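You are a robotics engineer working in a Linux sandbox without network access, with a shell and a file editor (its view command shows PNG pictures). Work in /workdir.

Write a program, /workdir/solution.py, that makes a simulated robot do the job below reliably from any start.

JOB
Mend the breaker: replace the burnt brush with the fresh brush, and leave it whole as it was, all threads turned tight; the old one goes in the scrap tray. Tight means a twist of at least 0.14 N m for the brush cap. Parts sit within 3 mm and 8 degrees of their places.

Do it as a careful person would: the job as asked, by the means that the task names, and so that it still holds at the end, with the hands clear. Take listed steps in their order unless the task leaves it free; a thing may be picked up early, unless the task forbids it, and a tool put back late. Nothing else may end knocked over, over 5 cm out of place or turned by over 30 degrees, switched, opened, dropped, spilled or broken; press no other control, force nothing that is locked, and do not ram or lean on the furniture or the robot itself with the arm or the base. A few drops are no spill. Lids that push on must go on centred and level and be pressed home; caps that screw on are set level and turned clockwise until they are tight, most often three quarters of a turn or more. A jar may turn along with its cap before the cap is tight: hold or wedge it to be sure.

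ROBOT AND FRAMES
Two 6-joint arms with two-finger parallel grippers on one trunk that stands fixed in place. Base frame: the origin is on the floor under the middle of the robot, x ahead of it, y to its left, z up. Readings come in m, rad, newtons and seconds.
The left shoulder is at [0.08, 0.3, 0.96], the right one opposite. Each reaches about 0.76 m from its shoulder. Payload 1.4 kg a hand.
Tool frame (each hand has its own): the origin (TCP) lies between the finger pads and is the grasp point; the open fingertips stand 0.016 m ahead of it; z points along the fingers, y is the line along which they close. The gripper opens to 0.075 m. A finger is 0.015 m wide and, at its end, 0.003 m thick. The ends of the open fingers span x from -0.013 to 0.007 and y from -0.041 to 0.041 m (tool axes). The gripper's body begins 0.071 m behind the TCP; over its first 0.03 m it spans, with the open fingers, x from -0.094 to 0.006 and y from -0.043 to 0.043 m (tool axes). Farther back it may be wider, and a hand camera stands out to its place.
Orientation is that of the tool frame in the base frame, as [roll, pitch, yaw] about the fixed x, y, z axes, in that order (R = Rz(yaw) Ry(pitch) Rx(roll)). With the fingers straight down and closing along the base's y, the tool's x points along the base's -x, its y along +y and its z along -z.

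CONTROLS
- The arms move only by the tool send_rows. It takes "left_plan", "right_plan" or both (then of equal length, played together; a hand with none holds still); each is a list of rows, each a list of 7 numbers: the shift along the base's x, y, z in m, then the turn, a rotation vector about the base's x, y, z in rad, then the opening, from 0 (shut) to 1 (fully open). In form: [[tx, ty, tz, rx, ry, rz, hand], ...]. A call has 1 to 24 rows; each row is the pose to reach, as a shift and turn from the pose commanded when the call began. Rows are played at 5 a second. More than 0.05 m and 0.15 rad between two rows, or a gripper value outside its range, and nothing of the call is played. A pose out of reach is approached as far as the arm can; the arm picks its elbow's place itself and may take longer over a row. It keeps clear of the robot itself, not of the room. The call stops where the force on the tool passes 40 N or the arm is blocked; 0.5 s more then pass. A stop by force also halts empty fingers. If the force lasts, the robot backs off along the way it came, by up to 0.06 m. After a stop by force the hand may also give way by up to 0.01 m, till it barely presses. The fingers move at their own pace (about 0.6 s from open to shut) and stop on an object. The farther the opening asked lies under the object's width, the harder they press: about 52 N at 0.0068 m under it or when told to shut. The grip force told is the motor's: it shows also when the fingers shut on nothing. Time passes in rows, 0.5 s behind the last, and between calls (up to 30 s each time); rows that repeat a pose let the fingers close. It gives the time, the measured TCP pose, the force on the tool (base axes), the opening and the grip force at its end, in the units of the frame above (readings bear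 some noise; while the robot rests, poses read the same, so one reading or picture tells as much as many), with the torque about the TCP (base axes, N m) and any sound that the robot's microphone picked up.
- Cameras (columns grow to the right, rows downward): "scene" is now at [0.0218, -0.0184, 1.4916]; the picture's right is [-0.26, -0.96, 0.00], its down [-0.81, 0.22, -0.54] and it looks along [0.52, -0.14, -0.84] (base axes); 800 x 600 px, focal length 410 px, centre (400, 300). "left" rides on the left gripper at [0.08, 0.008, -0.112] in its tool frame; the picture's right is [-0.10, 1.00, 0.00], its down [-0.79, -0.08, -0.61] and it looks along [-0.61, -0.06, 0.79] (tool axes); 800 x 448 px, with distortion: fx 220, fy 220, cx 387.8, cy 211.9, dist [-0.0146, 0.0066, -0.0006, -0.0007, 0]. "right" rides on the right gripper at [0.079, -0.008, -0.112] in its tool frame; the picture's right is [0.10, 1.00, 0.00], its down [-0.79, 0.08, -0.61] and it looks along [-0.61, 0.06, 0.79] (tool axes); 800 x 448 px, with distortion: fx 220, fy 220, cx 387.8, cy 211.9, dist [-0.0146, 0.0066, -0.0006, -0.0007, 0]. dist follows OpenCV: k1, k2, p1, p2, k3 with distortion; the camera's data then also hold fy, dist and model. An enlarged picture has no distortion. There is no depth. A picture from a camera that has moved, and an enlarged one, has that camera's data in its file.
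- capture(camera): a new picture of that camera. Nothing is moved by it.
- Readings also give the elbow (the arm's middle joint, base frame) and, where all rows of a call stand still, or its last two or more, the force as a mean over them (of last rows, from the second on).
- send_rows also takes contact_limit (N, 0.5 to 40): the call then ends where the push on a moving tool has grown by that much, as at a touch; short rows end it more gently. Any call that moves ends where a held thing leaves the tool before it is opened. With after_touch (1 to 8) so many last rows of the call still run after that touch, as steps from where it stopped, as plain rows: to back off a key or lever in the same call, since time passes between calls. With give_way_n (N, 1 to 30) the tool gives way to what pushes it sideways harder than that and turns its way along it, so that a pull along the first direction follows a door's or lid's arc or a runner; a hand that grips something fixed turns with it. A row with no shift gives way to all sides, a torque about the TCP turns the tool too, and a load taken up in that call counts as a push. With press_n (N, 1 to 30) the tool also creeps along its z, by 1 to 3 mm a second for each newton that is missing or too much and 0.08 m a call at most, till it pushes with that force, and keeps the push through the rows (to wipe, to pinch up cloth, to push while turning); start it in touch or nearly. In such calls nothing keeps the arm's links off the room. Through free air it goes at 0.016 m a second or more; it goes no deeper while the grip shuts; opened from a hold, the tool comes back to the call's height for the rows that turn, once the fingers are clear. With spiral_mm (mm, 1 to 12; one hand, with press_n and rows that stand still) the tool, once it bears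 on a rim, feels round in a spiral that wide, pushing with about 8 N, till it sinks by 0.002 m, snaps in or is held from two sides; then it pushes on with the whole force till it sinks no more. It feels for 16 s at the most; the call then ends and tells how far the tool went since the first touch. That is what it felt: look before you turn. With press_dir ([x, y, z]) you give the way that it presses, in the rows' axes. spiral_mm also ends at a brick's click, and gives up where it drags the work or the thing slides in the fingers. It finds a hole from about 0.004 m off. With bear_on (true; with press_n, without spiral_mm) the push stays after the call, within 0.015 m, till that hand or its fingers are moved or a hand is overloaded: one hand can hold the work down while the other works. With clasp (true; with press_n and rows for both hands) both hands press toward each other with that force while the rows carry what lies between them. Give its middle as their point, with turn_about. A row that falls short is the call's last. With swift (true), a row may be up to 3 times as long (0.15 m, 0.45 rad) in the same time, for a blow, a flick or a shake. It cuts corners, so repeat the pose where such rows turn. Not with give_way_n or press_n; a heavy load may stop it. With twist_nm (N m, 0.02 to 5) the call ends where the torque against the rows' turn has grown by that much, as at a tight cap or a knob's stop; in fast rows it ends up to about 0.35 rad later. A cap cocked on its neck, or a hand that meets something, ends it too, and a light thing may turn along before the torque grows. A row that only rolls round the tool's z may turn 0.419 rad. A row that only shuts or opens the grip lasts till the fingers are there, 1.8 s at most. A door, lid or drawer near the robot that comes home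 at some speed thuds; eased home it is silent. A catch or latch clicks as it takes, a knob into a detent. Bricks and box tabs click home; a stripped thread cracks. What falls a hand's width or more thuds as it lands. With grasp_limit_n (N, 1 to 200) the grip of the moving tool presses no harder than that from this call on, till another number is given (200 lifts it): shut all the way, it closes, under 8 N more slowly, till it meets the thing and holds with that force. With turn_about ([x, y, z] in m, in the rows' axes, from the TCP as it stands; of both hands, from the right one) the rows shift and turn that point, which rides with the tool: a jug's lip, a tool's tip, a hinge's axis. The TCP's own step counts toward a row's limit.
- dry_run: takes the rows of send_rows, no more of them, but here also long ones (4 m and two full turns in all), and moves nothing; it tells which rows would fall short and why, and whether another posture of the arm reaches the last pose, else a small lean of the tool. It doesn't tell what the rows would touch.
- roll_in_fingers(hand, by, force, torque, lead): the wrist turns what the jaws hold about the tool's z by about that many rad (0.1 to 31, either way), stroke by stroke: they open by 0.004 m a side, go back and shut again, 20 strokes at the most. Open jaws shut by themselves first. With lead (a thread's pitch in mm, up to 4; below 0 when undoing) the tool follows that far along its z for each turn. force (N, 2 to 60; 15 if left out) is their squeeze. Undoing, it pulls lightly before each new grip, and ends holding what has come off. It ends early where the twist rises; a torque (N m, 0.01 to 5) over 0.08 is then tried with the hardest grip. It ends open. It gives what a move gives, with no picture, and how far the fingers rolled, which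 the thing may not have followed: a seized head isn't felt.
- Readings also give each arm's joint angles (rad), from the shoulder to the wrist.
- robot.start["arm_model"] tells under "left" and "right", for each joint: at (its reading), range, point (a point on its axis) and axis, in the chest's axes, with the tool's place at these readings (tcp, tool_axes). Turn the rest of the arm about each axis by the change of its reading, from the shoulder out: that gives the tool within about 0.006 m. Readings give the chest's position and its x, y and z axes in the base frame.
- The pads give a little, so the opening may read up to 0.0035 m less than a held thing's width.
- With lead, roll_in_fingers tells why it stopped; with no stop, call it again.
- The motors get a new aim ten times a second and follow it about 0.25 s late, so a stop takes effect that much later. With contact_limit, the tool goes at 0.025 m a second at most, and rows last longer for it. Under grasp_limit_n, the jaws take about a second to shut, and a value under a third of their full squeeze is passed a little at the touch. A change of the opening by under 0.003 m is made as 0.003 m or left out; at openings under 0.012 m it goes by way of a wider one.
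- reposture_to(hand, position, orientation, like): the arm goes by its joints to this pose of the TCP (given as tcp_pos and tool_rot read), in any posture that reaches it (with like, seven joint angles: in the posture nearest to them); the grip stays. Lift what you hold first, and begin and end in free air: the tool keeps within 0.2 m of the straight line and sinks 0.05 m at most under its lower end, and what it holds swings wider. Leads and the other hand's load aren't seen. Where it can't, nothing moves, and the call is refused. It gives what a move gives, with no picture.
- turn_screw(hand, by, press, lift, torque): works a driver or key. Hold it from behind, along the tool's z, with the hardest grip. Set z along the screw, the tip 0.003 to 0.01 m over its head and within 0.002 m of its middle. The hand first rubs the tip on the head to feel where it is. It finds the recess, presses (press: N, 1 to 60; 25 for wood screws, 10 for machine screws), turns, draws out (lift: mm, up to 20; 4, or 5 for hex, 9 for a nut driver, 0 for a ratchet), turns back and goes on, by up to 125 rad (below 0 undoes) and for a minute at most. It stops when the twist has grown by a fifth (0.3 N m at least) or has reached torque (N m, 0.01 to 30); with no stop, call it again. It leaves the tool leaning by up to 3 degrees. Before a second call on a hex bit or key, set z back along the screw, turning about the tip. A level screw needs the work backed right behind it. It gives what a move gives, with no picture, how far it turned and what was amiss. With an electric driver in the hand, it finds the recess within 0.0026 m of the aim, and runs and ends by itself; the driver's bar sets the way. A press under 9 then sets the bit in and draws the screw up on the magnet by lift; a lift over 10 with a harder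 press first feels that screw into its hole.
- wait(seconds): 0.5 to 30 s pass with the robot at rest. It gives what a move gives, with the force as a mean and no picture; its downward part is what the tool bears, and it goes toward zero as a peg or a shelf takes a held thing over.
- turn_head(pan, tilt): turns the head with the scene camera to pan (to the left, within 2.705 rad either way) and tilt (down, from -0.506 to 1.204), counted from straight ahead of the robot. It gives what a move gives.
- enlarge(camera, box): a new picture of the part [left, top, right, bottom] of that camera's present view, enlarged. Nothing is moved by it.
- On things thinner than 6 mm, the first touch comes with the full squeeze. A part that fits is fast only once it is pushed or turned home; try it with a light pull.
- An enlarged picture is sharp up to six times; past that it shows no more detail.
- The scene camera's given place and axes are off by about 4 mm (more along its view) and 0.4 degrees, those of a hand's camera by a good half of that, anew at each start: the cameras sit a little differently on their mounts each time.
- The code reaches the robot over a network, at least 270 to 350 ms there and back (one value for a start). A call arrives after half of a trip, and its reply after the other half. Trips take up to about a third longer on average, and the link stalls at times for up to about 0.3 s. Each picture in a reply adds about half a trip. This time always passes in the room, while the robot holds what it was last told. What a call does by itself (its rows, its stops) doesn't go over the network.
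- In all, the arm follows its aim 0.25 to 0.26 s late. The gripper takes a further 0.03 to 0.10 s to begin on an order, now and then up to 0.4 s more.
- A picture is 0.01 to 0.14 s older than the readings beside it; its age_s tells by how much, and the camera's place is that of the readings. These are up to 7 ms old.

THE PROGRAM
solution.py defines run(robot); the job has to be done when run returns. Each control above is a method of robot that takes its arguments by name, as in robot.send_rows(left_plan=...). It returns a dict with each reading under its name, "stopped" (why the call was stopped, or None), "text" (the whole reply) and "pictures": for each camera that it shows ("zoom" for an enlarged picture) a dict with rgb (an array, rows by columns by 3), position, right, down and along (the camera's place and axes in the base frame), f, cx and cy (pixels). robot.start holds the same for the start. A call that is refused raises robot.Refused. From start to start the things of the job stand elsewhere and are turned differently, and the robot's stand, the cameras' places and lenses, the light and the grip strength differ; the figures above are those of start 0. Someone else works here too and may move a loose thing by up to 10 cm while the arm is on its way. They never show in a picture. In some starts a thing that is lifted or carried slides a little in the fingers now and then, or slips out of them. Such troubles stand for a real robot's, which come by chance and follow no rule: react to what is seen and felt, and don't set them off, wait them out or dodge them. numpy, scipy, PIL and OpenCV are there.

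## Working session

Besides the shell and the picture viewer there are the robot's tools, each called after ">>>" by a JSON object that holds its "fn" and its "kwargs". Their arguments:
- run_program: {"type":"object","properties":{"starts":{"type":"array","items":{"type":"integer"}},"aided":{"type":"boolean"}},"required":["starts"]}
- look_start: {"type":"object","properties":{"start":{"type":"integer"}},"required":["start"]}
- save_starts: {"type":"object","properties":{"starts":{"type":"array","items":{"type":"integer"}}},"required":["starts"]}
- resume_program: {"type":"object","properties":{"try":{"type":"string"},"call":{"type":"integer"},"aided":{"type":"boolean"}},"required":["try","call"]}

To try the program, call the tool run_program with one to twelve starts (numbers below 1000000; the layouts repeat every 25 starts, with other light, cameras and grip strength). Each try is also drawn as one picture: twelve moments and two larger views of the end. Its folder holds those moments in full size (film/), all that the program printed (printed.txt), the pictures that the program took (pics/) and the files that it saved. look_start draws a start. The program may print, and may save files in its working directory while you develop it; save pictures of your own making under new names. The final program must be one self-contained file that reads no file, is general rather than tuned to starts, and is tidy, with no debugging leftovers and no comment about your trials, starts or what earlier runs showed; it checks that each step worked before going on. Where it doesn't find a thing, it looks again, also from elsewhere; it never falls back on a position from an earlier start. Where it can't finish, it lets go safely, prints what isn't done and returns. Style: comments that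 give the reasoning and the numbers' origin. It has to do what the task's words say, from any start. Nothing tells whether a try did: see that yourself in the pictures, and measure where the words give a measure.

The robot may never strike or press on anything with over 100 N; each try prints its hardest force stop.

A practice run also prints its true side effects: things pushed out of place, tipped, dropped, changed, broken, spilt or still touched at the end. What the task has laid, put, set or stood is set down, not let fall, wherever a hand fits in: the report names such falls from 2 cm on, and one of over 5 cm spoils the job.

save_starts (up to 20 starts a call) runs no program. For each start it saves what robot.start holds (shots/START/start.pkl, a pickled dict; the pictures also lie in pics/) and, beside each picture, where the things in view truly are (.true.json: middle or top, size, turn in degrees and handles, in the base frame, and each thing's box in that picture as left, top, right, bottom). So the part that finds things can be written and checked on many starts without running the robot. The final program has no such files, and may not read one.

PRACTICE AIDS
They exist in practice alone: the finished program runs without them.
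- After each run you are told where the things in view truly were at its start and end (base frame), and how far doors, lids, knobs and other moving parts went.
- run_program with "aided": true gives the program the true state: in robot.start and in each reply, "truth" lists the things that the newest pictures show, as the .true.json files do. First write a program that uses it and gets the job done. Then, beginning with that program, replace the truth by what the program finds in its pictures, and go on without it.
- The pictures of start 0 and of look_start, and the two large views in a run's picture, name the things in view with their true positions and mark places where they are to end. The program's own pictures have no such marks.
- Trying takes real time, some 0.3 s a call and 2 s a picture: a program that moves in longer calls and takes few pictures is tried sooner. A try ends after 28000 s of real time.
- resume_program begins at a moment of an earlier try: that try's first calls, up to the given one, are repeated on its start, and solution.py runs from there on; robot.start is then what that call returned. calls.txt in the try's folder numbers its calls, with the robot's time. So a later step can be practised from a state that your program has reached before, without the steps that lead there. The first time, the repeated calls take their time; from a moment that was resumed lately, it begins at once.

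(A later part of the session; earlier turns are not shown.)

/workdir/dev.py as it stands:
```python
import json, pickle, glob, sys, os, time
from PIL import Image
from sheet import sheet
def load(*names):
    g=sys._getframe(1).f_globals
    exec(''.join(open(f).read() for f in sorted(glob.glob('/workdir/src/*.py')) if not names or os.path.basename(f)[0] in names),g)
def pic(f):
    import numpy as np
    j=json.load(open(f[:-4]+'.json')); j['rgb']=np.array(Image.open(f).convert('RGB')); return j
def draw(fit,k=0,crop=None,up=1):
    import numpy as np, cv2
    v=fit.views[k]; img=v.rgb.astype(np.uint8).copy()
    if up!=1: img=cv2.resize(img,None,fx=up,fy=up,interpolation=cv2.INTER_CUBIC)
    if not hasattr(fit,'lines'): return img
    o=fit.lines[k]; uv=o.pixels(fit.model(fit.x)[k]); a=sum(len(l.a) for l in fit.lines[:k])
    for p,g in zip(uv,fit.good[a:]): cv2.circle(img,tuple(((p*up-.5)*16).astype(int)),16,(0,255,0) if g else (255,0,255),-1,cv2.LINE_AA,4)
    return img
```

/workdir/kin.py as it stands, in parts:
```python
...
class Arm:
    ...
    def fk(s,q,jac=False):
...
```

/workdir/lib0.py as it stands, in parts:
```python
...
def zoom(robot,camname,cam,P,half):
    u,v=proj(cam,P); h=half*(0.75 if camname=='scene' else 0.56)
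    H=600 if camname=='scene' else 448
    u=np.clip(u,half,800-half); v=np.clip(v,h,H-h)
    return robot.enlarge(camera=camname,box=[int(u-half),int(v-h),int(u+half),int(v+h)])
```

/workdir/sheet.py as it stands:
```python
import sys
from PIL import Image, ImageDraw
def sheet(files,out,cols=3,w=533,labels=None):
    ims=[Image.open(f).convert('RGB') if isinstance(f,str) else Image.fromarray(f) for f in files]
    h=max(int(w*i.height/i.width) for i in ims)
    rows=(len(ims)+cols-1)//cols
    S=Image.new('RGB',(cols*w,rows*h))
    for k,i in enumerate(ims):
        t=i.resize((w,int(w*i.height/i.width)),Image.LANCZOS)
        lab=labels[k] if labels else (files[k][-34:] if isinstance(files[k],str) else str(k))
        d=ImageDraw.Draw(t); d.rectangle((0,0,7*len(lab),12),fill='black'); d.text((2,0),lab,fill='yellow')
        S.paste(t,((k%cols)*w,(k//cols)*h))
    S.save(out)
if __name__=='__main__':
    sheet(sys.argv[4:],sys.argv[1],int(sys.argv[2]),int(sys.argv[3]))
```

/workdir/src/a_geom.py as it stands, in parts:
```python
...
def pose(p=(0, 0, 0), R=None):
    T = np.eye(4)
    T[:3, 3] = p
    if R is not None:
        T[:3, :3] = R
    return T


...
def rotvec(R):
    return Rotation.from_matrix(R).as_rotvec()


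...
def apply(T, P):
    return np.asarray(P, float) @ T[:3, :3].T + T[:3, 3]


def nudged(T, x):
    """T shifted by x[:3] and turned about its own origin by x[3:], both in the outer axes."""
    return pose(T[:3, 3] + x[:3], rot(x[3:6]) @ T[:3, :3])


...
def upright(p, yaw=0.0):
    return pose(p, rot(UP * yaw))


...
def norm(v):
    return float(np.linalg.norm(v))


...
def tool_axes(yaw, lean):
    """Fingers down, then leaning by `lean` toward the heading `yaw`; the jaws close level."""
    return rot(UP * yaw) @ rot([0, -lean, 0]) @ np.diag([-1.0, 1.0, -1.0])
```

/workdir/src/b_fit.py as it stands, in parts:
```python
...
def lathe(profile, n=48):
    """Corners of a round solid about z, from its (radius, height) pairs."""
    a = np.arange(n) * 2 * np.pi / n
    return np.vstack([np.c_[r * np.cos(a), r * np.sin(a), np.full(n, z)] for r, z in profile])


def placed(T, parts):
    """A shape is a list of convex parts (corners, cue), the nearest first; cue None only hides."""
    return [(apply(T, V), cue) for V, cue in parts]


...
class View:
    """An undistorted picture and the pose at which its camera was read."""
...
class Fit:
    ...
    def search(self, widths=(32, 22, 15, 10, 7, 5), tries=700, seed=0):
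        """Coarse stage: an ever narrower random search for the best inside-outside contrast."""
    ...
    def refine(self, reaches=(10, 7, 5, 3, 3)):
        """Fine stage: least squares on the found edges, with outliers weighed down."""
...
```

View /workdir/v/a.png

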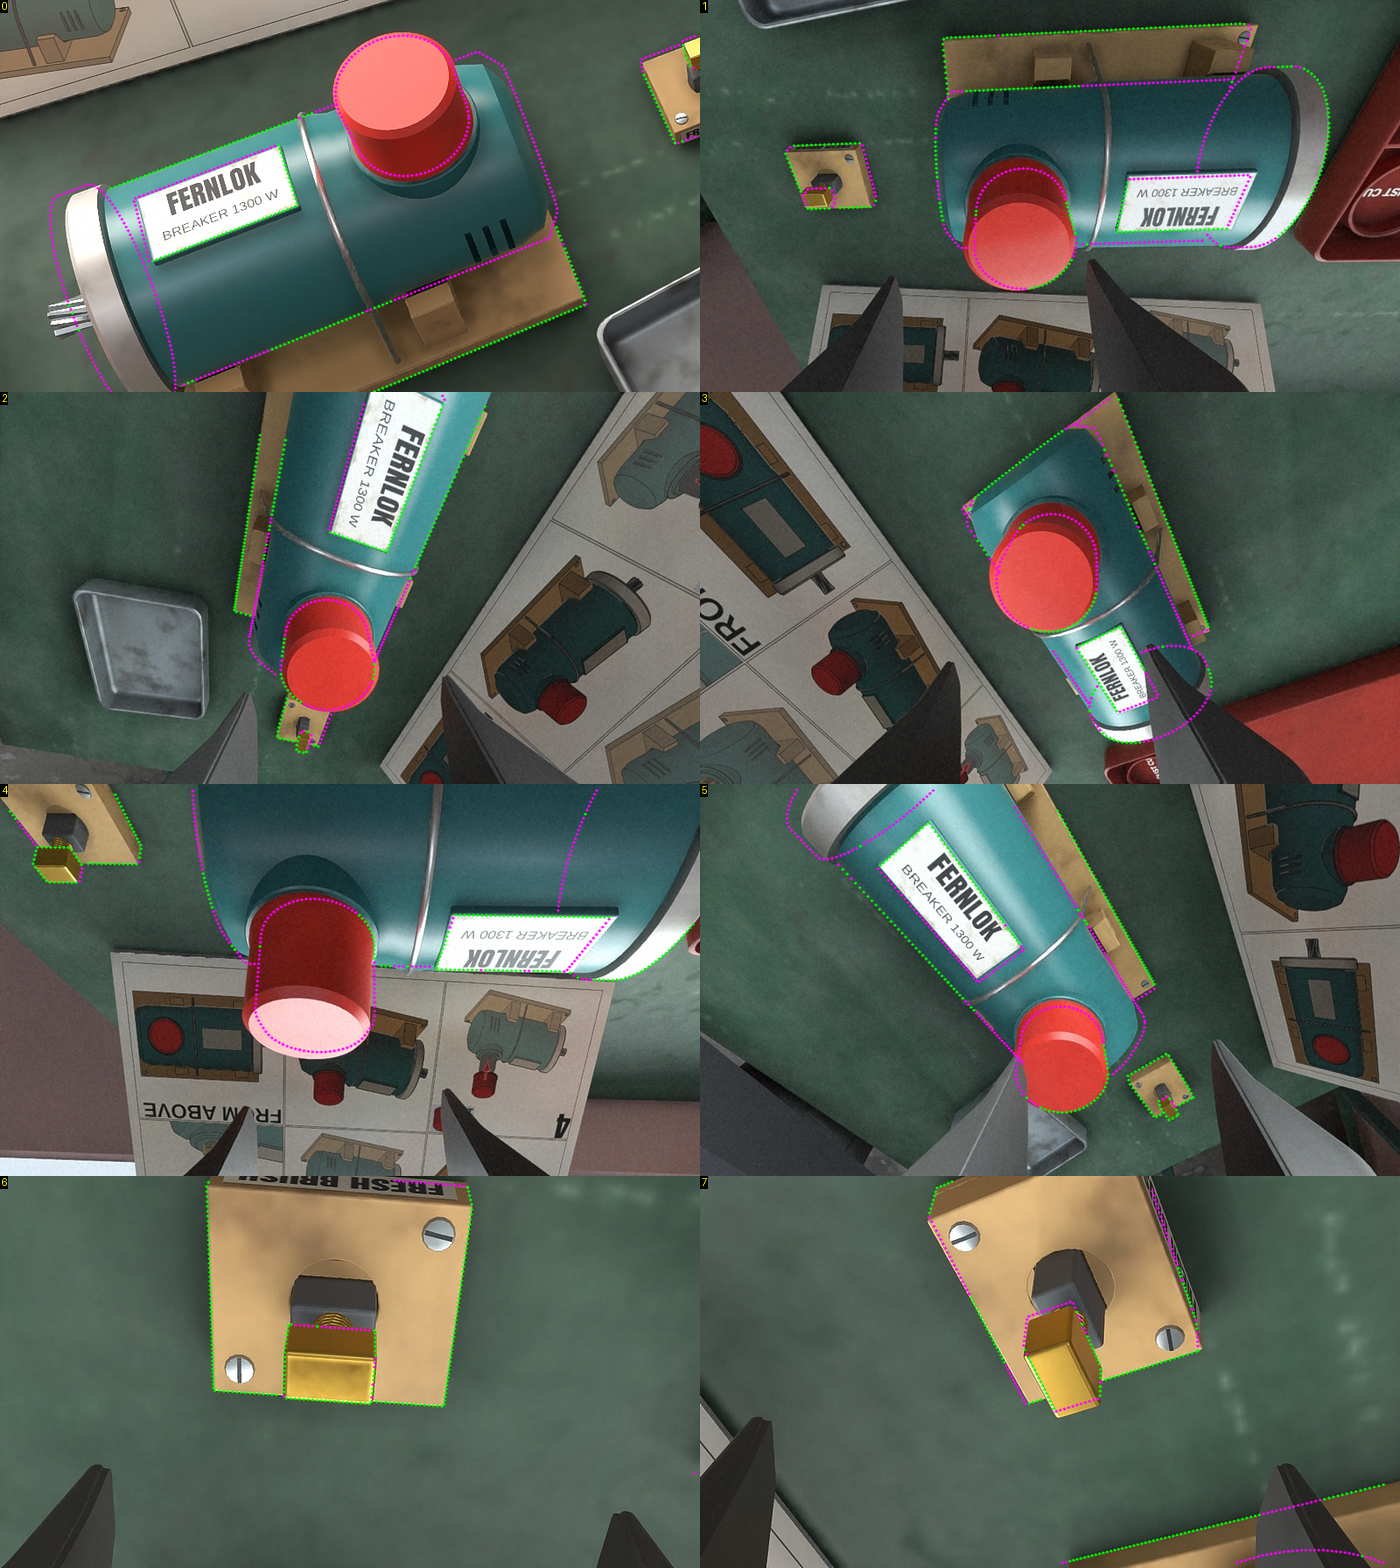

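```bash
cd /workdir; cat > fitdims2.py <<'E'
from dev import *; load('a','b')
np.set_printoptions(precision=4,suppress=True,linewidth=200)
P0=dict(Lx=-.0864,Lw=.0312,Lh=.0156,Lz=.1052,Bx=-.0486,Bw=.0923,Bh=.0635,Bz=.012,Kw=.0268,Kh=.0224,Kz=.0133,r=.046,zc=.057,x1=.034,x2=.044,r2=.036,fr=.050,f0=-.150,f1=-.137,cr=.0255,cr2=.0225,cz=.142,cr0=.0255,c0=.106,Ky=.02,hw=.0085,hh=.005,hz=.036,ht=.047)
ALONG=np.array([[0,0,1.],[0,1,0],[-1,0,0]])
def lx(profile,zc): return lathe(profile)@ALONG.T+[0,0,zc]
def station(P):
    return [(lathe([(P['cr0'],P['c0']),(P['cr'],P['cz']),(P['cr2'],.146)]),'red'),
      (box([P['Lx']-P['Lw'],P['Lx']+P['Lw']],[-P['Lh'],P['Lh']],[P['Lz']]),'white'),
      (lx([(P['r'],-.13),(P['r'],-.129)],P['zc']),None),
      (lx([(P['r'],-.13),(P['r'],P['x1']),(P['r2'],P['x2'])],P['zc']),'teal'),
      (lx([(P['fr'],P['f0']),(P['fr'],P['f1'])],P['zc']),'white'),
      (box([P['Bx']-P['Bw'],P['Bx']+P['Bw']],[-P['Bh'],P['Bh']],[0,P['Bz']]),'wood'),
      (box([.14-P['hw'],.14+P['hw']],[P['Ky']-P['hh'],P['Ky']+P['hh']],[P['hz'],P['ht']]),'brass'),
      (box([.14-P['Kw'],.14+P['Kw']],[P['Ky']-P['Kh'],P['Ky']+P['Kh']],[0,P['Kz']]),'wood')]
S=upright([.393,.055,.74],-81*DEG)
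fs=sorted(glob.glob('runs/005_start0/pics/*zoom.png'))
views=[View(pic(f)) for f in fs]; cams=pickle.load(open('v/cams.pkl','rb'))
for f in sorted(glob.glob('runs/005_start0/pics/0[0-9][0-9]_[lr]*.png'))[2:]:
    n=int(f.split('/')[-1][:3]); k=[i for i,g in enumerate(fs) if int(g.split('/')[-1][:3])==n+1][0]
    views.append(View(pic(f))); cams.append(k)
cams[0]=views[0].read; cams[1]=0
names=list(P0); nP=len(names)
def model(x):
    parts=placed(S,station({k:P0[k]+d for k,d in zip(names,x)})); D=x[nP:].reshape(-1,6)
    out=[]
    for i,c in enumerate(cams):
        j=c if isinstance(c,int) else i
        out.append(placed(inv(nudged(cams[j],D[j])),parts))
    return out
sp=np.r_[[.003]*nP,np.tile([.005]*3+[2*DEG]*3,10)]; sp[nP+3:nP+6]=.4*DEG
ft=Fit(views,model,sp)
ft.refine((20,16,12,10,8,6,5,4,3,3))
print({k:round(float(P0[k]+d),4) for k,d in zip(names,ft.x)}); print((1000*ft.spread_left[:nP]).round(2),ft.share)
for i in range(10):
    c=nudged(cams[i],ft.x[nP:].reshape(-1,6)[i]); pv=pose([0,0,.14 if i>1 else 0]); g=gap(views[i].read@pv,c@pv); print(i,1000*g[:3],g[3:]/DEG)
sheet([draw(ft,0)[76:524]]+[draw(ft,k) for k in (2,4,5,6,8)],'v/a.png',2,700)
E
python3 fitdims2.py
```

```text
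{'Lx': -0.0851, 'Lw': 0.0301, 'Lh': 0.0152, 'Lz': 0.1045, 'Bx': -0.0481, 'Bw': 0.0919, 'Bh': 0.0621, 'Bz': 0.0087, 'Kw': 0.026, 'Kh': 0.022, 'Kz': 0.0133, 'r': 0.0461, 'zc': 0.0576, 'x1': 0.0335, 'x2': 0.044, 'r2': 0.0303, 'fr': 0.0485, 'f0': -0.1457, 'f1': -0.1389, 'cr': 0.0251, 'cr2': 0.0225, 'cz': 0.1432, 'cr0': 0.026, 'c0': 0.1057, 'Ky': 0.0197, 'hw': 0.0084, 'hh': 0.0048, 'hz': 0.0346, 'ht': 0.0463}
[0.16 0.07 0.04 0.18 0.21 0.18 0.12 0.58 0.04 0.07 0.23 0.08 0.2  0.25 0.08 0.24 0.2  0.26 0.62 0.08 0.33 0.23 0.07 0.16 0.15 0.04 0.05 0.17 0.16] 0.8344499294781382
0 [-0.2138 -0.3532  0.531 ] [-0.1717  0.0487 -0.0993]Traceback (most recent call last):
  File "/workdir/fitdims2.py", line 35, in <module>
    c=nudged(cams[i],ft.x[nP:].reshape(-1,6)[i]); pv=pose([0,0,.14 if i>1 else 0]); g=gap(views[i].read@pv,c@pv); print(i,1000*g[:3],g[3:]/DEG)
  File "<string>", line 39, in nudged
TypeError: 'int' object is not subscriptable
```

View /workdir/v/a.png

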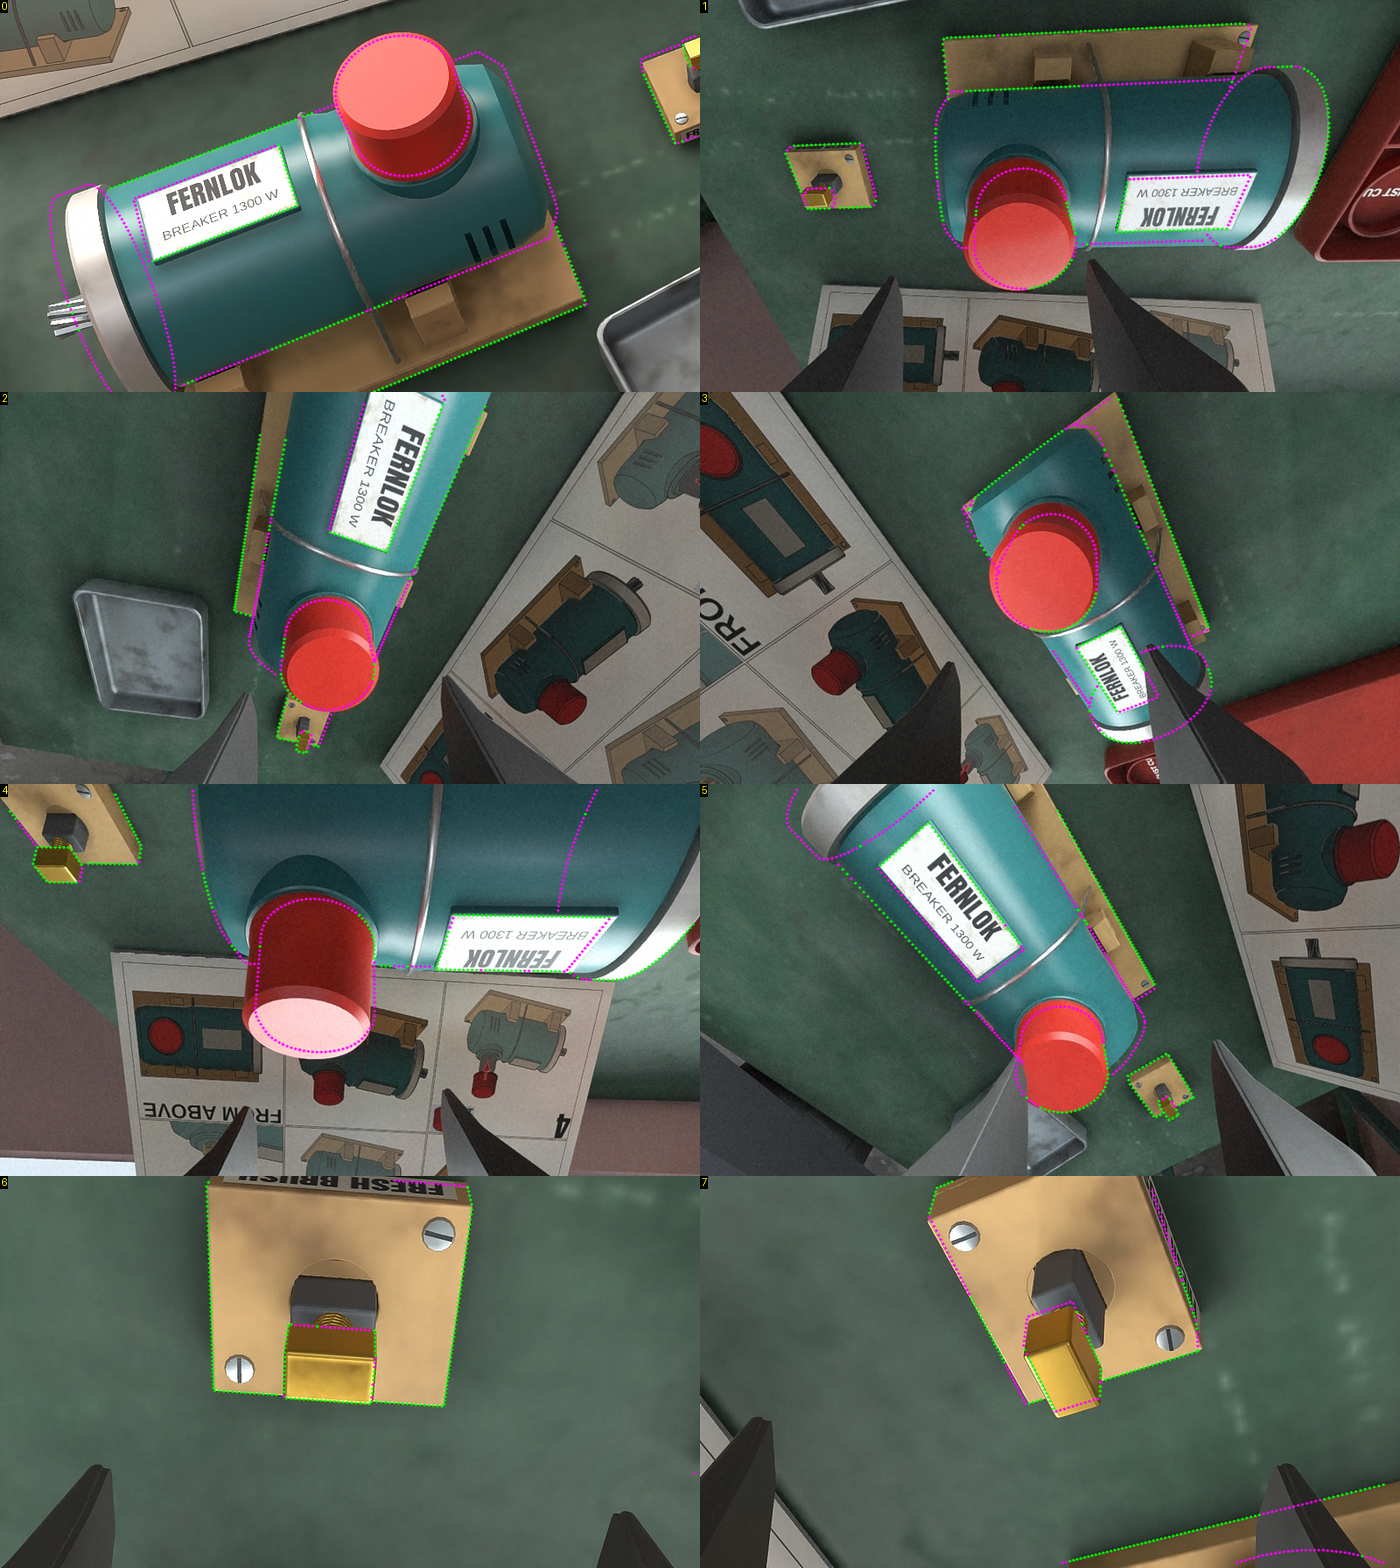

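```bash
cd /workdir; cat > src/c_shapes.py <<'E'
# ---------------------------------------------------------------- the things' shapes

TABLE = 0.74
ALONG_X = np.array([[0, 0, 1.0], [0, 1, 0], [-1, 0, 0]])


def lying(profile):
    return lathe(profile) @ ALONG_X.T + [0, 0, 0.0578]


MOTOR = [
    (box([-0.1151, -0.055], [-0.0151, 0.0151], [0.1046]), 'white'),
    (lying([(0.046, -0.137), (0.046, -0.128)]), None),
    (lying([(0.046, -0.13), (0.046, 0.0336), (0.0305, 0.044)]), 'teal'),
    (lying([(0.0485, -0.1458), (0.0485, -0.139)]), 'white'),
    (box([-0.14, 0.044], [-0.062, 0.062], [0, 0.009]), 'wood'),
]
BLOCK = [(box([-0.026, 0.026], [-0.022, 0.022], [0, 0.0135]), 'wood')]
COVER = [(lathe([(0.0258, 0), (0.0251, 0.0372), (0.0225, 0.04)]), 'red')]
BRUSH = [(box([-0.0084, 0.0084], [-0.0049, 0.0049], [0.032, 0.0437]), 'brass')]


E
cat > errm.py <<'E'
from dev import *; load('a','b','c')
from kin import Arm
from scipy.optimize import least_squares
np.set_printoptions(precision=2,suppress=True,linewidth=200)
S=upright([.393,.055,.74],-81*DEG)
parts=placed(S@pose([0,0,.106]),COVER)+placed(S,MOTOR)+placed(S@pose([.14,.02,.003]),BRUSH)+placed(S@pose([.14,.02,0]),BLOCK)
out=pickle.load(open('runs/005_start0/out.pkl','rb')); st=pickle.load(open('shots/0/start.pkl','rb'))
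D={'left':[],'right':[]}
for i,(tag,r) in enumerate(out):
    if tag not in D: continue
    rd,c=r; vs=[View(c['pictures'][tag]),View(out[i+1][1]['pictures']['zoom'])]
    T=pose(rd[tag+'_tcp_pos'],Rotation.from_euler('xyz',rd[tag+'_tool_rot']).as_matrix()); M=inv(T)@vs[0].read
    f0=Fit(vs[:1],lambda x:[placed(inv(nudged(T,x)@M),parts)],[.012]*3+[4*DEG]*3).search((16,11,8,5,4)).refine()
    ft=Fit(vs,lambda x:[placed(inv(nudged(T,x)@M),parts)]*2,[.012]*3+[4*DEG]*3,f0.x).refine()
    print(tag,1000*ft.x[:3],ft.x[3:]/DEG,round(ft.share,2),'| full only',1000*(f0.x-ft.x)[:3],(f0.x-ft.x)[3:]/DEG,round(f0.share,2),'mount',1000*M[:3,3])
    D[tag].append((np.array(rd[tag+'_joint angles'])[[0,1,3,4,5,6]],T,nudged(T,ft.x)))
for k,d in D.items():
    a=Arm(st,k)
    for q,T,_ in d: g=gap(pose(*a.fk(q)),T); print('  fk vs read',1000*g[:3],g[3:]/DEG)
    def res(x):
        r=[]
        for q,T,Tt in d:
            P=nudged(T,gap(pose(*a.fk(q)),pose(*a.fk(q+x[:6]))))@pose(x[6:9])
            r+=list(gap(P,Tt)/([MM]*3+[.3*DEG]*3))
        return np.r_[r,x[:6]/.05,x[6:9]/.002]
    s=least_squares(res,np.zeros(9)); print(k,s.x[:6]/DEG,1000*s.x[6:]); print(s.fun[:-9].reshape(-1,6)*[1,1,1,.3,.3,.3])
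E
python3 errm.py
```

```text
left [ -1.89 -13.53   3.23] [-2.2  -5.75  3.2 ] 0.86 | full only [ 0.41  0.03 -0.09] [-0.02  0.23 -0.01] 0.84 mount [  80.03    8.11 -112.55]
left [ -6.33 -13.36   3.07] [-2.52 -5.38  3.15] 0.85 | full only [-0.25  0.04  0.27] [ 0.02 -0.06 -0.07] 0.89 mount [  79.8     7.16 -112.17]
left [ 1.38 -9.87  7.73] [-1.75 -5.96  2.8 ] 0.83 | full only [-0.06  0.08 -0.16] [-0.05 -0.    0.04] 0.84 mount [  80.03    8.21 -112.1 ]
left [ -6.73 -15.07  15.45] [-4.83 -5.1   2.98] 0.86 | full only [ 0.51 -0.11 -0.02] [0.01 0.2  0.09] 0.9 mount [  79.94    7.88 -112.46]
left [-7.54 -9.87  5.98] [-2.44 -5.28  3.17] 0.85 | full only [-0.09  0.03  0.01] [-0.    0.01  0.03] 0.9 mount [  79.51    6.89 -112.38]
right [ 3.25  5.58 -2.13] [ 0.46 -4.51 -1.49] 0.85 | full only [-0.17 -0.31  0.25] [-0.05 -0.06 -0.04] 0.77 mount [  79.67   -6.68 -111.24]
right [-0.13  8.77  8.  ] [-0.55 -3.32 -1.22] 0.59 | full only [-0.65  1.31 -4.96] [ 1.02 -0.98 -0.35] 0.51 mount [  78.43   -6.73 -111.34]
right [2.37 6.5  9.38] [ 1.77 -3.84 -1.68] 0.82 | full only [ 0.97 -0.35 -0.82] [0.21 0.51 0.79] 0.77 mount [  79.95   -6.61 -111.74]
  fk vs read [0.16 0.07 0.31] [-0.04 -0.04 -0.02]
  fk vs read [-0.24 -0.11  0.53] [0.01 0.01 0.02]
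  fk vs read [-0.2  -0.27  0.12] [-0.03 -0.04 -0.02]
  fk vs read [ 0.06 -0.14  0.11] [-0.06 -0.04  0.02]
  fk vs read [-0.03  0.25 -0.01] [ 0.02  0.08 -0.03]
left [ 2.   -4.99  5.93 -6.45  1.54  4.97] [-0.05 -2.21  1.08]
[[-1.51  3.31 -3.36 -0.23 -0.35  0.16]
 [-0.21  0.73 -2.6  -0.24 -0.13  0.1 ]
 [-0.45  0.42  2.57 -0.3  -0.43 -0.25]
 [-1.54 -2.9   6.31  0.65  0.31  0.32]
 [-0.87  0.7  -3.26 -0.19 -0.05  0.12]]
  fk vs read [0.3  0.19 0.11] [ 0.03 -0.07  0.03]
  fk vs read [ 0.17 -0.56 -0.35] [-0.   -0.   -0.09]
  fk vs read [-0.05 -0.24 -0.47] [-0.01  0.   -0.02]
right [ 1.45 -2.77  3.25 -3.88  2.22  2.58] [-1.9  -0.96  2.72]
[[-1.26 -2.4  -4.69  0.67 -0.46 -0.29]
 [-1.42  0.8   3.96 -0.54  0.29  0.21]
 [ 1.02  0.64  0.76  0.13 -0.16  0.15]]
```

```bash
cd /workdir; cat > x_arm.py <<'E'
import pickle
np.set_printoptions(precision=2,suppress=True,linewidth=200)
def truth(r,name):
    for t in r.get('truth',[]):
        if t['name']==name: return t
def tell(r):
    for t in r.get('truth',[]):
        if 'brush' in t['name'] and 'leaf' not in t['name']: print('   truth',t['name'],t.get('centre'),t.get('size'),'yaw',t.get('yaw'),'tilt',t.get('tilt'))
class Hand:
    def __init__(s,robot,side,err=None):
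        s.r=robot; s.side=side; s.take(robot.start); s.g=min(1,s.w/0.075); s.err=np.zeros(6) if err is None else np.array(err)*([MM]*3+[DEG]*3); s.known=err is not None
    def take(s,r):
        k=s.side; s.last=r
        s.read=pose(r[k+'_tcp_pos'],Rotation.from_euler('xyz',r[k+'_tool_rot']).as_matrix())
        s.F=np.array(r[k+'_wrist_force']); s.T=np.array(r[k+'_wrist_torque']); s.w=r[k+'_gripper_width']; s.q=np.array(r[k+'_joint angles']); s.ff=r[k+'_finger_force']
        return r
    @property
    def true(s): return nudged(s.read,s.err)
    def rows(s,rows,**kw):
        r=s.r.send_rows(**{s.side+'_plan':[[float(x) for x in w] for w in rows]},**kw)
        s.take(r); s.g=rows[-1][6]
        if r['stopped']: print('  STOP',r['stopped'])
        extra=[l for l in r['text'].split('\n') if not l.startswith(('clock','left_','right_','chest','head','left joints','right joints'))]
        if extra: print('  NOTE',extra)
        return r
    def by(s,d,w=(0,0,0),g=None,v=0.03,va=0.12,hold=0,**kw):
        d=np.array(d,float); w=np.array(w,float); g=s.g if g is None else g
        n=max(1,int(np.ceil(max(np.linalg.norm(d)/v,np.linalg.norm(w)/va))))
        m=int(np.ceil(n/(24-hold))); n=int(np.ceil(n/m))
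        for j in range(m):
            r=s.rows([[*(d*(i+1)/n/m),*(w*(i+1)/n/m),g] for i in range(n)]+[[*(d/m),*(w/m),g]]*hold,**kw)
            if r['stopped']: break
        return r
    def to(s,G,n=1,**kw):
        for i in range(n):
            d=gap(s.true,G); E=rot(s.err[3:]).T
            r=s.by(E@d[:3],E@d[3:],**kw)
        return r
    def zoom(s,P=None,half=200,cam=None):
        M=MOUNT[s.side]; C=s.true@M
        p=apply(inv(C),P) if P is not None else apply(inv(M),[0,0,0.02]); u,v=220*p[:2]/p[2]+[387.8,211.9]; h=half*.56
        u=np.clip(u,half,800-half); v=np.clip(v,h,448-h)
        return s.r.enlarge(camera=s.side,box=[int(u-half),int(v-h),int(u+half),int(v+h)])
    def look(s,parts,P=None,half=220):
        r=s.zoom(P,half); v=View(r['pictures']['zoom']); M=MOUNT[s.side]; T=v.read@inv(M); T0=nudged(T,s.err)
        sp=[.005]*3+[1.5*DEG]*3 if s.known else [.012]*3+[4*DEG]*3
        ft=Fit([v],lambda x:[placed(inv(nudged(T0,x)@M),parts)],sp).search((15,10,7,5) if s.known else (32,22,15,10,7,5)).refine()
        s.err=gap(s.read,nudged(T0,ft.x)); s.known=True; s.fit=ft; s.pic=r
        print(f'  look err {1000*s.err[:3]} {s.err[3:]/DEG} share {ft.share:.2f} n {ft.count}')
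        return r
    def servo(s,G,parts,n=4,P=None,tol=.001):
        s.to(G,2)
        for i in range(n):
            s.look(parts,P); d=gap(s.true,G); print(f'  servo gap {1000*d[:3]} {d[3:]/DEG}')
            if norm(d[:3])<tol and norm(d[3:])<.7*DEG or i==n-1: break
            s.to(G,2)
    def show(s,tag=''):
        t=s.true; print(f'{tag} t={s.last["clock"]} p={1000*t[:3,3]} rot={rotvec(t[:3,:3]@tool_axes(0,0).T)/DEG} F={s.F} T={s.T} w={1000*s.w:.1f} ff={s.ff}')
def _m(p,r,d,a): return pose(p,Rotation.from_matrix(np.array([r,d,a]).T).as_matrix())
MOUNT={}
def mounts(start):
    for k in('left','right'):
        T=pose(start[k+'_tcp_pos'],Rotation.from_euler('xyz',start[k+'_tool_rot']).as_matrix()); MOUNT[k]=inv(T)@View(start['pictures'][k]).read
def szoom(robot,P,half=66):
    c=SC; d=np.array(P)-c['position']; u=c['cx']+c['f']*(d@c['right'])/(d@c['along']); v=c['cy']+c['f']*(d@c['down'])/(d@c['along']); h=half*.75
    u=np.clip(u,half,800-half); v=np.clip(v,h,600-h)
    return robot.enlarge(camera='scene',box=[int(u-half),int(v-h),int(u+half),int(v+h)])
S=upright([.393,.055,.74],-81*DEG)
STATION=placed(S,MOTOR)+placed(S@pose([.14,.02,.003]),BRUSH)+placed(S@pose([.14,.02,0]),BLOCK)
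def setup(robot):
    global SC
    st=pickle.load(open('/workdir/shots/0/start.pkl','rb')); mounts(st); SC=st['pictures']['scene']
def G(p,yaw=9,lean=10): return pose(p,tool_axes(yaw*DEG,lean*DEG))
C=np.array([.393,.055,0])
E
cat > body.py <<'E'
def run(robot):
    setup(robot); L=Hand(robot,'left')
    cov=placed(S@pose([0,0,.106]),COVER)
    L.by([0,0,.05])
    L.servo(G(C+[0,0,.93]),cov+STATION,3,C+[0,0.02,.80],.002)
    L.servo(G(C+[0,0,.872]),cov+STATION,4,C+[0,0.02,.82])
    L.show('before grip')
    L.by([0,0,0],g=0,hold=4,grasp_limit_n=30); L.show('gripped')
    tell(L.look(cov+STATION,C+[0,0.02,.82]))
    for i in range(10):
        L.by([0,0,.005],v=.002); L.show('pull')
    tell(L.zoom(None,200))
    L.to(G(C+[-.0,0,.94]),2)
    tell(L.zoom(None,200))
    L.to(G([.26,.12,.94]),1); L.to(G([.26,.12,.785]),2); L.show('low')
    tell(L.zoom(None,200))
    L.by([0,0,-.04],v=.004,contact_limit=6); L.show('down'); tell(L.zoom(None,200))
    L.by([0,0,0],g=1,hold=4); L.by([0,0,.16]); tell(szoom(robot,C+[0,0,.86]))
    for yaw,lean in((9,10),(9,35),(-60,10)):
        L.servo(G(C+[0,0,.91],yaw,lean),STATION,2,C+[0,0.02,.80],.002); tell(L.zoom(C+[0,0,.86],67))
    L.to(G(C+[0,0,.91]),2)
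E
cat > mk.sh <<'E'
cat src/[abc]_*.py x_arm.py body.py > solution.py
E
sh mk.sh
```

```text
(no output)
```

>>> {"fn": "run_program", "kwargs": {"starts": [0], "aided": true}}

```text
start 0: the program ran to its end; ended at 79 s after 70 calls; force stops 0; side effects: none; picture: runs/006_start0/film.png
truly, at the start (base frame, m): fresh brush middle [0.435, -0.08, 0.765], turned -81.0 degrees; brush cover middle [0.393, 0.055, 0.866], turned -81.0 degrees; scrap top [0.288, -0.063, 0.744], turned -75.0 degrees; red tray middle [0.276, 0.376, 0.758], turned -81.0 degrees; scrap tray middle [0.288, -0.063, 0.754], turned -75.0 degrees; brush leaflet middle [0.622, 0.11, 0.873], turned -85.0 degrees
truly, at the end (base frame, m): fresh brush middle [0.435, -0.08, 0.765], turned -81.0 degrees; brush cap middle [0.393, 0.055, 0.866], turned -81.0 degrees; brush cover middle [0.257, 0.118, 0.76], turned -82.0 degrees; scrap top [0.288, -0.063, 0.744], turned -75.0 degrees; scrap tray middle [0.288, -0.063, 0.754], turned -75.0 degrees; brush leaflet middle [0.622, 0.11, 0.873], turned -85.0 degrees; red tray middle [0.276, 0.376, 0.758], turned -81.0 degrees
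03] yaw -81.0 tilt 0
   truth brush cover [0.393, 0.055, 0.932] [0.051, 0.051, 0.04] yaw -81.0 tilt 0
low t=47.5 p=[255.67 119.28 781.63] rot=[ 1.04 -9.72  8.76] F=[-1.6  0.8 -0.4] T=[ 0.02 -0.01  0.04] w=50.3 ff=26.5
   truth fresh brush [0.435, -0.08, 0.765] [0.017, 0.01, 0.044] yaw -81.0 tilt 0
   truth brush cover [0.255, 0.12, 0.774] [0.051, 0.051, 0.04] yaw -82.0 tilt 1
  NOTE ["left hand out of reach, approached as far as the arm can: row 5 (row 5: the arm would meet the robot's body; short by 0.004 m and 0.0 rad)"]
down t=49.8 p=[257.67 117.28 770.33] rot=[ 0.92 -9.74  8.64] F=[0.6 0.  2.8] T=[-0.02  0.31  0.05] w=50.3 ff=26.9
   truth fresh brush [0.435, -0.08, 0.765] [0.017, 0.01, 0.044] yaw -81.0 tilt 0
   truth brush cover [0.258, 0.118, 0.763] [0.051, 0.051, 0.04] yaw -82.0 tilt 1
   truth fresh brush [0.435, -0.08, 0.765] [0.017, 0.01, 0.044] yaw -81.0 tilt 0
   truth brush cap [0.393, 0.055, 0.866] [0.034, 0.034, 0.03] yaw -81.0 tilt 0
   truth brush cover [0.257, 0.118, 0.76] [0.051, 0.051, 0.04] yaw -82.0 tilt 0
  look err [ -3.69 -15.83   5.16] [-2.72 -5.95  3.01] share 0.79 n 381
  servo gap [ 1.09  3.53 -0.46] [0.29 1.02 0.22]
  look err [ -3.46 -15.74   4.65] [-2.53 -6.03  2.98] share 0.79 n 381
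  servo gap [-1.74 -0.86  0.45] [-0.45  0.14  0.16]
   truth fresh brush [0.435, -0.08, 0.765] [0.017, 0.01, 0.044] yaw -81.0 tilt 0
   truth brush cap [0.393, 0.055, 0.866] [0.034, 0.034, 0.03] yaw -81.0 tilt 0
   truth brush cover [0.257, 0.118, 0.76] [0.051, 0.051, 0.04] yaw -82.0 tilt 0
  look err [ -5.57 -15.31  13.21] [-4.61 -4.92  3.15] share 0.79 n 248
  servo gap [ 3.27 -0.19 -7.41] [ 1.73 -1.07 -0.1 ]
  look err [ -5.73 -15.47  13.12] [-4.81 -4.99  3.06] share 0.75 n 240
  servo gap [ 0.83 -0.03 -2.22] [ 0.6   0.54 -0.09]
   truth fresh brush [0.435, -0.08, 0.765] [0.017, 0.01, 0.044] yaw -81.0 tilt 0
   truth brush cap [0.393, 0.055, 0.866] [0.034, 0.034, 0.03] yaw -81.0 tilt 0
   truth brush cover [0.257, 0.118, 0.76] [0.051, 0.051, 0.04] yaw -82.0 tilt 0
  look err [ -7.87 -14.51   4.24] [-2.61 -5.13  2.95] share 0.60 n 201
  servo gap [ 1.17 -0.49  9.56] [-2.57  0.1   0.32]
  look err [ -7.59 -14.08   4.67] [-2.28 -4.98  2.93] share 0.59 n 189
  servo gap [-1.31 -0.32  3.43] [-0.37 -0.69 -0.08]
   truth fresh brush [0.435, -0.08, 0.765] [0.017, 0.01, 0.044] yaw -81.0 tilt 0
   truth brush cap [0.393, 0.055, 0.866] [0.034, 0.034, 0.03] yaw -81.0 tilt 0
   truth brush cover [0.257, 0.118, 0.76] [0.051, 0.051, 0.04] yaw -82.0 tilt 0
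```

```bash
cd /workdir; d=$(ls -d runs/* | tail -1); grep -v "fresh brush" $d/printed.txt | head -36;  ls $d/pics | grep zoom.png | tr '\n' ' '; python3 sheet.py v/a.png 2 700 $(ls $d/pics/*zoom.png | tail -13 | sed -n '1p;4p;7p;10p;13p') $(ls $d/pics/*zoom.png | tail -14 | head -1)
```

```text
  look err [ -2.1  -14.8    8.04] [-3.08 -5.53  3.38] share 0.84 n 397
  servo gap [  0.6   14.6  -10.94] [ 3.12  5.85 -3.45]
  look err [ -3.41 -15.69   4.36] [-2.54 -6.02  2.98] share 0.87 n 449
  servo gap [1.31 1.09 4.94] [-0.81  0.5   0.54]
  look err [ -3.36 -15.65   4.3 ] [-2.54 -5.93  2.92] share 0.86 n 439
  servo gap [-0.34  0.45  1.3 ] [-0.19 -0.35  0.11]
  look err [ -2.64 -14.93   4.51] [-2.46 -5.69  3.13] share 0.77 n 430
  servo gap [ 2.84 -3.37  0.79] [ 0.09 -0.49 -0.22]
  look err [ -2.09 -14.2    4.55] [-2.58 -5.63  3.23] share 0.79 n 443
  servo gap [-1.91 -0.7   1.65] [ 0.06 -0.33 -0.23]
  look err [ -1.2  -13.38   4.77] [-2.59 -5.55  3.35] share 0.77 n 435
  servo gap [-1.6  -0.82  2.13] [ 0.06 -0.35 -0.18]
  look err [ -1.34 -13.86   4.84] [-2.62 -5.55  3.41] share 0.78 n 441
  servo gap [0.64 0.26 0.16] [-0.19  0.04  0.22]
before grip t=21.0 p=[392.36  54.74 871.84] rot=[  0.95 -10.03   8.74] F=[ 0.5 -0.3 -0.5] T=[-0.05  0.01 -0.03] w=75.0 ff=0.1
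gripped t=24.4 p=[392.76  53.44 873.34] rot=[  0.51 -10.27   9.23] F=[ 2.3 -1.   0.1] T=[ 0.03  0.09 -0.1 ] w=50.3 ff=30.5
  look err [ -1.43 -14.12   5.13] [-2.63 -5.54  3.32] share 0.79 n 441
   truth brush cover [0.393, 0.055, 0.866] [0.051, 0.051, 0.04] yaw -81.0 tilt 0
pull t=26.6 p=[393.07  53.58 873.93] rot=[  0.5  -10.26   9.14] F=[ 3.5 -1.8 -2.4] T=[ 0.02  0.05 -0.06] w=50.3 ff=30.9
pull t=27.9 p=[392.57  53.48 873.93] rot=[  0.55 -10.2    9.14] F=[-1.   0.4 -7.2] T=[-0.01  0.07 -0.03] w=50.3 ff=30.4
  NOTE ['heard: pop']
pull t=29.5 p=[391.57  54.88 886.23] rot=[  0.56 -10.25   9.26] F=[-1.1  1.1 -0.6] T=[-0.02 -0.05 -0.01] w=50.3 ff=30.1
pull t=30.9 p=[389.07  55.78 889.73] rot=[ 0.97 -9.6   9.04] F=[-0.4 -0.2 -0.2] T=[-0.02 -0.01 -0.02] w=50.3 ff=30.5
pull t=32.3 p=[390.47  54.58 895.03] rot=[ 0.87 -9.83  9.04] F=[-0.3  0.6 -0.7] T=[-0.04  0.02 -0.03] w=50.3 ff=30.1
pull t=33.7 p=[390.27  54.98 899.43] rot=[ 0.97 -9.65  9.04] F=[-0.3  0.2 -0.4] T=[-0.04 -0.03  0.01] w=50.3 ff=30.1
pull t=35.1 p=[388.57  55.98 904.93] rot=[ 1.03 -9.59  9.04] F=[ 0.3  0.5 -0.8] T=[-0.04 -0.02 -0.01] w=50.3 ff=30.2
pull t=36.5 p=[389.57  55.58 908.83] rot=[ 0.97 -9.65  9.04] F=[-0.8 -0.1 -2.5] T=[0.01 0.01 0.05] w=50.3 ff=30.1
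pull t=37.9 p=[389.97  54.68 914.73] rot=[ 0.98 -9.71  9.04] F=[-0.6  0.1 -1.5] T=[-0.04  0.03  0.02] w=50.3 ff=29.9
pull t=39.8 p=[390.87  54.48 921.53] rot=[ 0.98 -9.71  9.04] F=[-0.6  0.5 -1.8] T=[-0.06 -0.03  0.01] w=50.3 ff=26.9
   truth brush cap [0.393, 0.055, 0.866] [0.034, 0.034, 0.03] yaw -81.0 tilt 0
   truth brush cover [0.391, 0.056, 0.913] [0.051, 0.051, 0.04] yaw -81.0 tilt 1
   truth brush cap [0.393, 0.055, 0.866] [0.034, 0.034, 0.03] yaw -81.0 tilt 0
   truth brush cover [0.393, 0.055, 0.932] [0.051, 0.051, 0.04] yaw -81.0 tilt 0
low t=47.5 p=[255.67 119.28 781.63] rot=[ 1.04 -9.72  8.76] F=[-1.6  0.8 -0.4] T=[ 0.02 -0.01  0.04] w=50.3 ff=26.5
   truth brush cover [0.255, 0.12, 0.774] [0.051, 0.051, 0.04] yaw -82.0 tilt 1
  NOTE ["left hand out of reach, approached as far as the arm can: row 5 (row 5: the arm would meet the robot's body; short by 0.004 m and 0.0 rad)"]
004_zoom.png 008_zoom.png 012_zoom.png 015_zoom.png 019_zoom.png 022_zoom.png 026_zoom.png 028_zoom.png 042_zoom.png 045_zoom.png 050_zoom.png 053_zoom.png 056_zoom.png 060_zoom.png 063_zoom.png 064_zoom.png 068_zoom.png 071_zoom.png 072_zoom.png 076_zoom.png 079_zoom.png 080_zoom.png 
```

View /workdir/v/a.png

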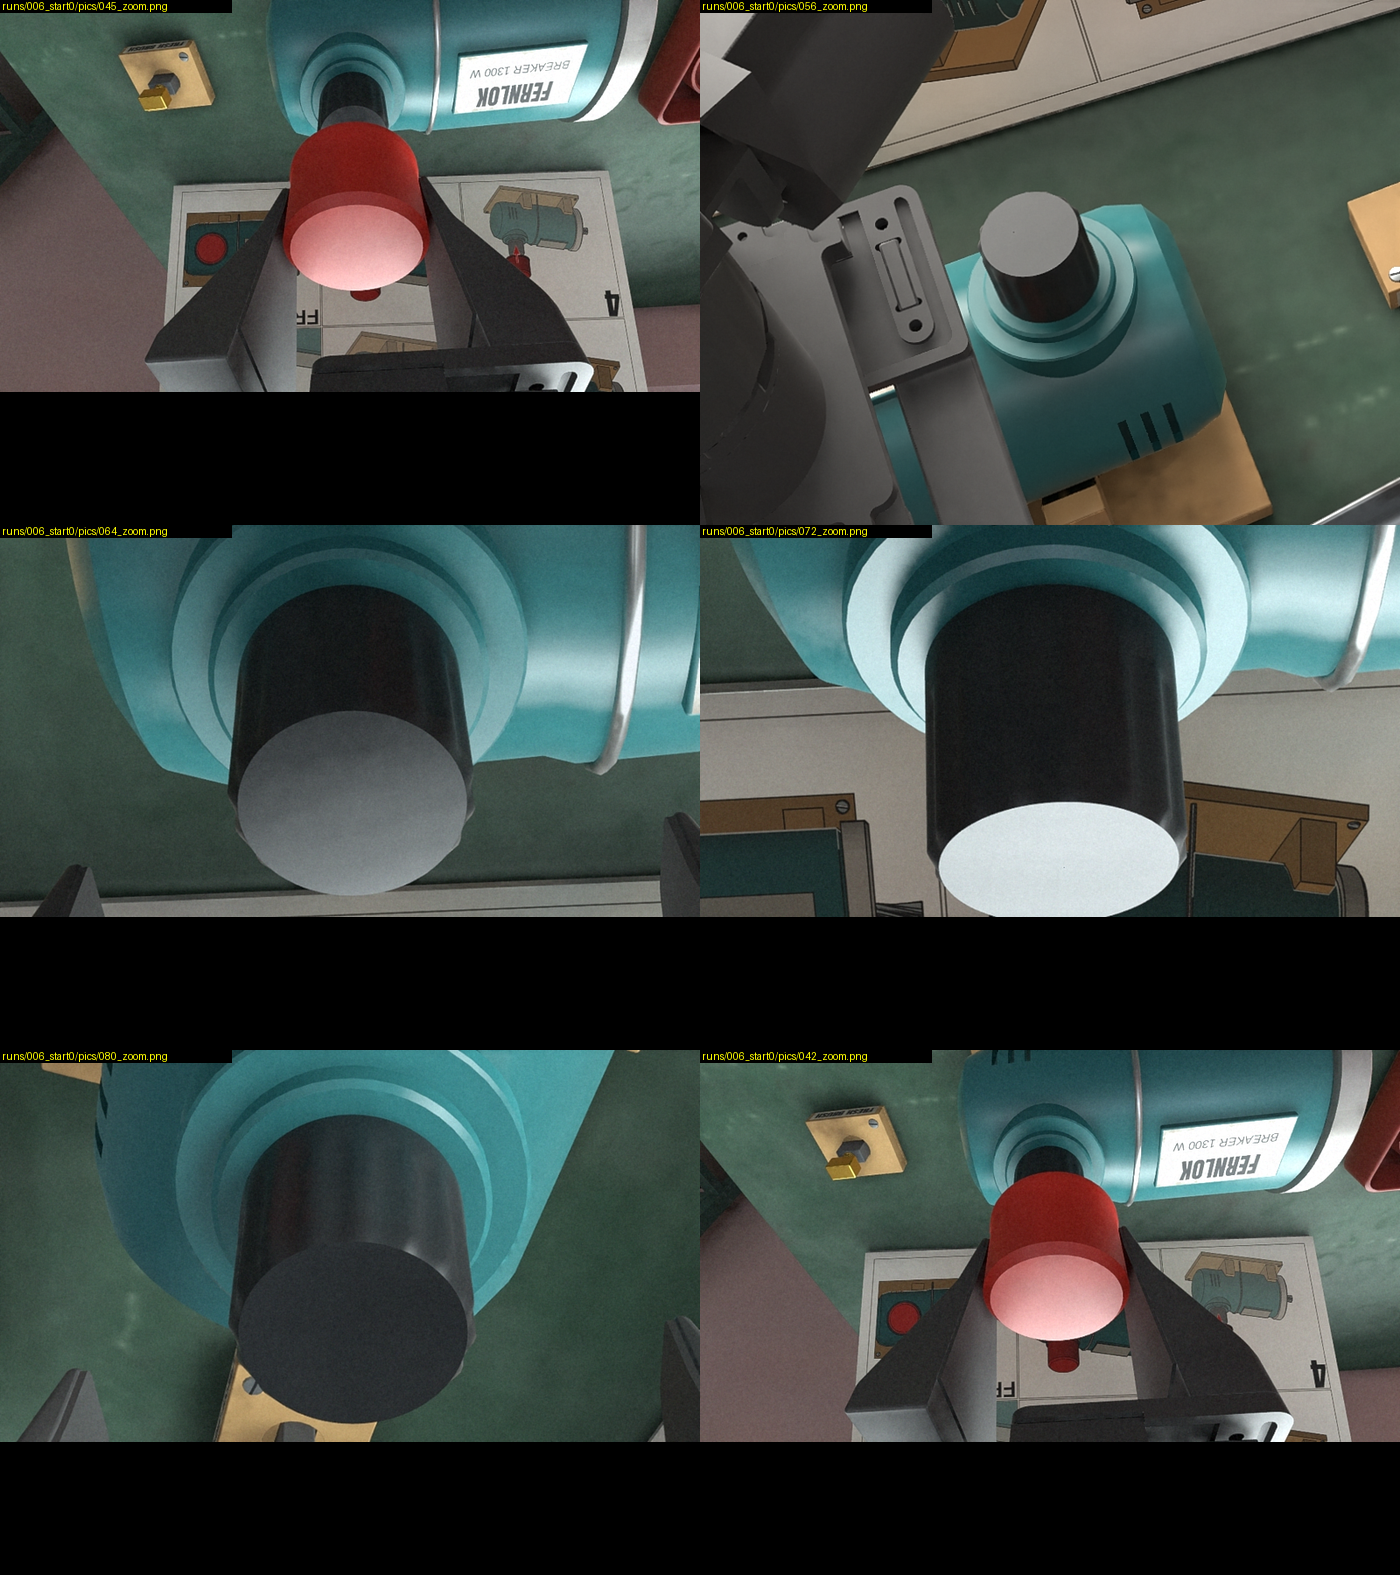

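```bash
cd /workdir; cat > body.py <<'E'
CAP=[(lathe([(0.017,0),(0.017,.027),(.0155,.03)]),'dark')]
def run(robot):
    setup(robot); L=Hand(robot,'left',[-3.5,-15.7,4.6,-2.5,-6,3])
    cap=placed(S@pose([0,0,.111]),CAP); P=C+[0,0.02,.82]
    L.by([0,0,0],g=.7,hold=2)
    errs={}
    for yaw in (40,0,-40,-80):
        L.servo(G(C+[0,0,.872],yaw,10),cap+STATION,3,P); errs[yaw]=L.err.copy()
    def at(y): 
        ks=sorted(errs); return np.array([np.interp(y,ks,[errs[k][i] for k in ks]) for i in range(6)])
    for stroke in range(5):
        L.by([0,0,0],g=0,hold=3,grasp_limit_n=40); L.show('gripped')
        for y in (-70,-60,-40,-10,15,40):
            L.err=at(y); 
            z=L.true[2,3]+(.0005 if y<0 else .001)
            L.to(G(C+[0,0,z],y,10)); L.show(f'turn {y}')
        r=L.look(cap+STATION,P); print('   ',truth(r,'brush cap'))
        L.by([0,0,.010],v=.003); L.show('pull'); r=L.zoom(None,150); t=truth(r,'brush cap'); print('   ',t)
        if t['centre'][2]>.874: break
        L.by([0,0,-.008]); L.by([0,0,0],g=.7,hold=2)
        L.err=at(-80); L.to(G(C+[0,0,.872],-80,10),3)
E
sh mk.sh; tail -2 runs/006_start0/calls.txt
```

```text
69 78.3 s send_rows
70 79.3 s send_rows
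```

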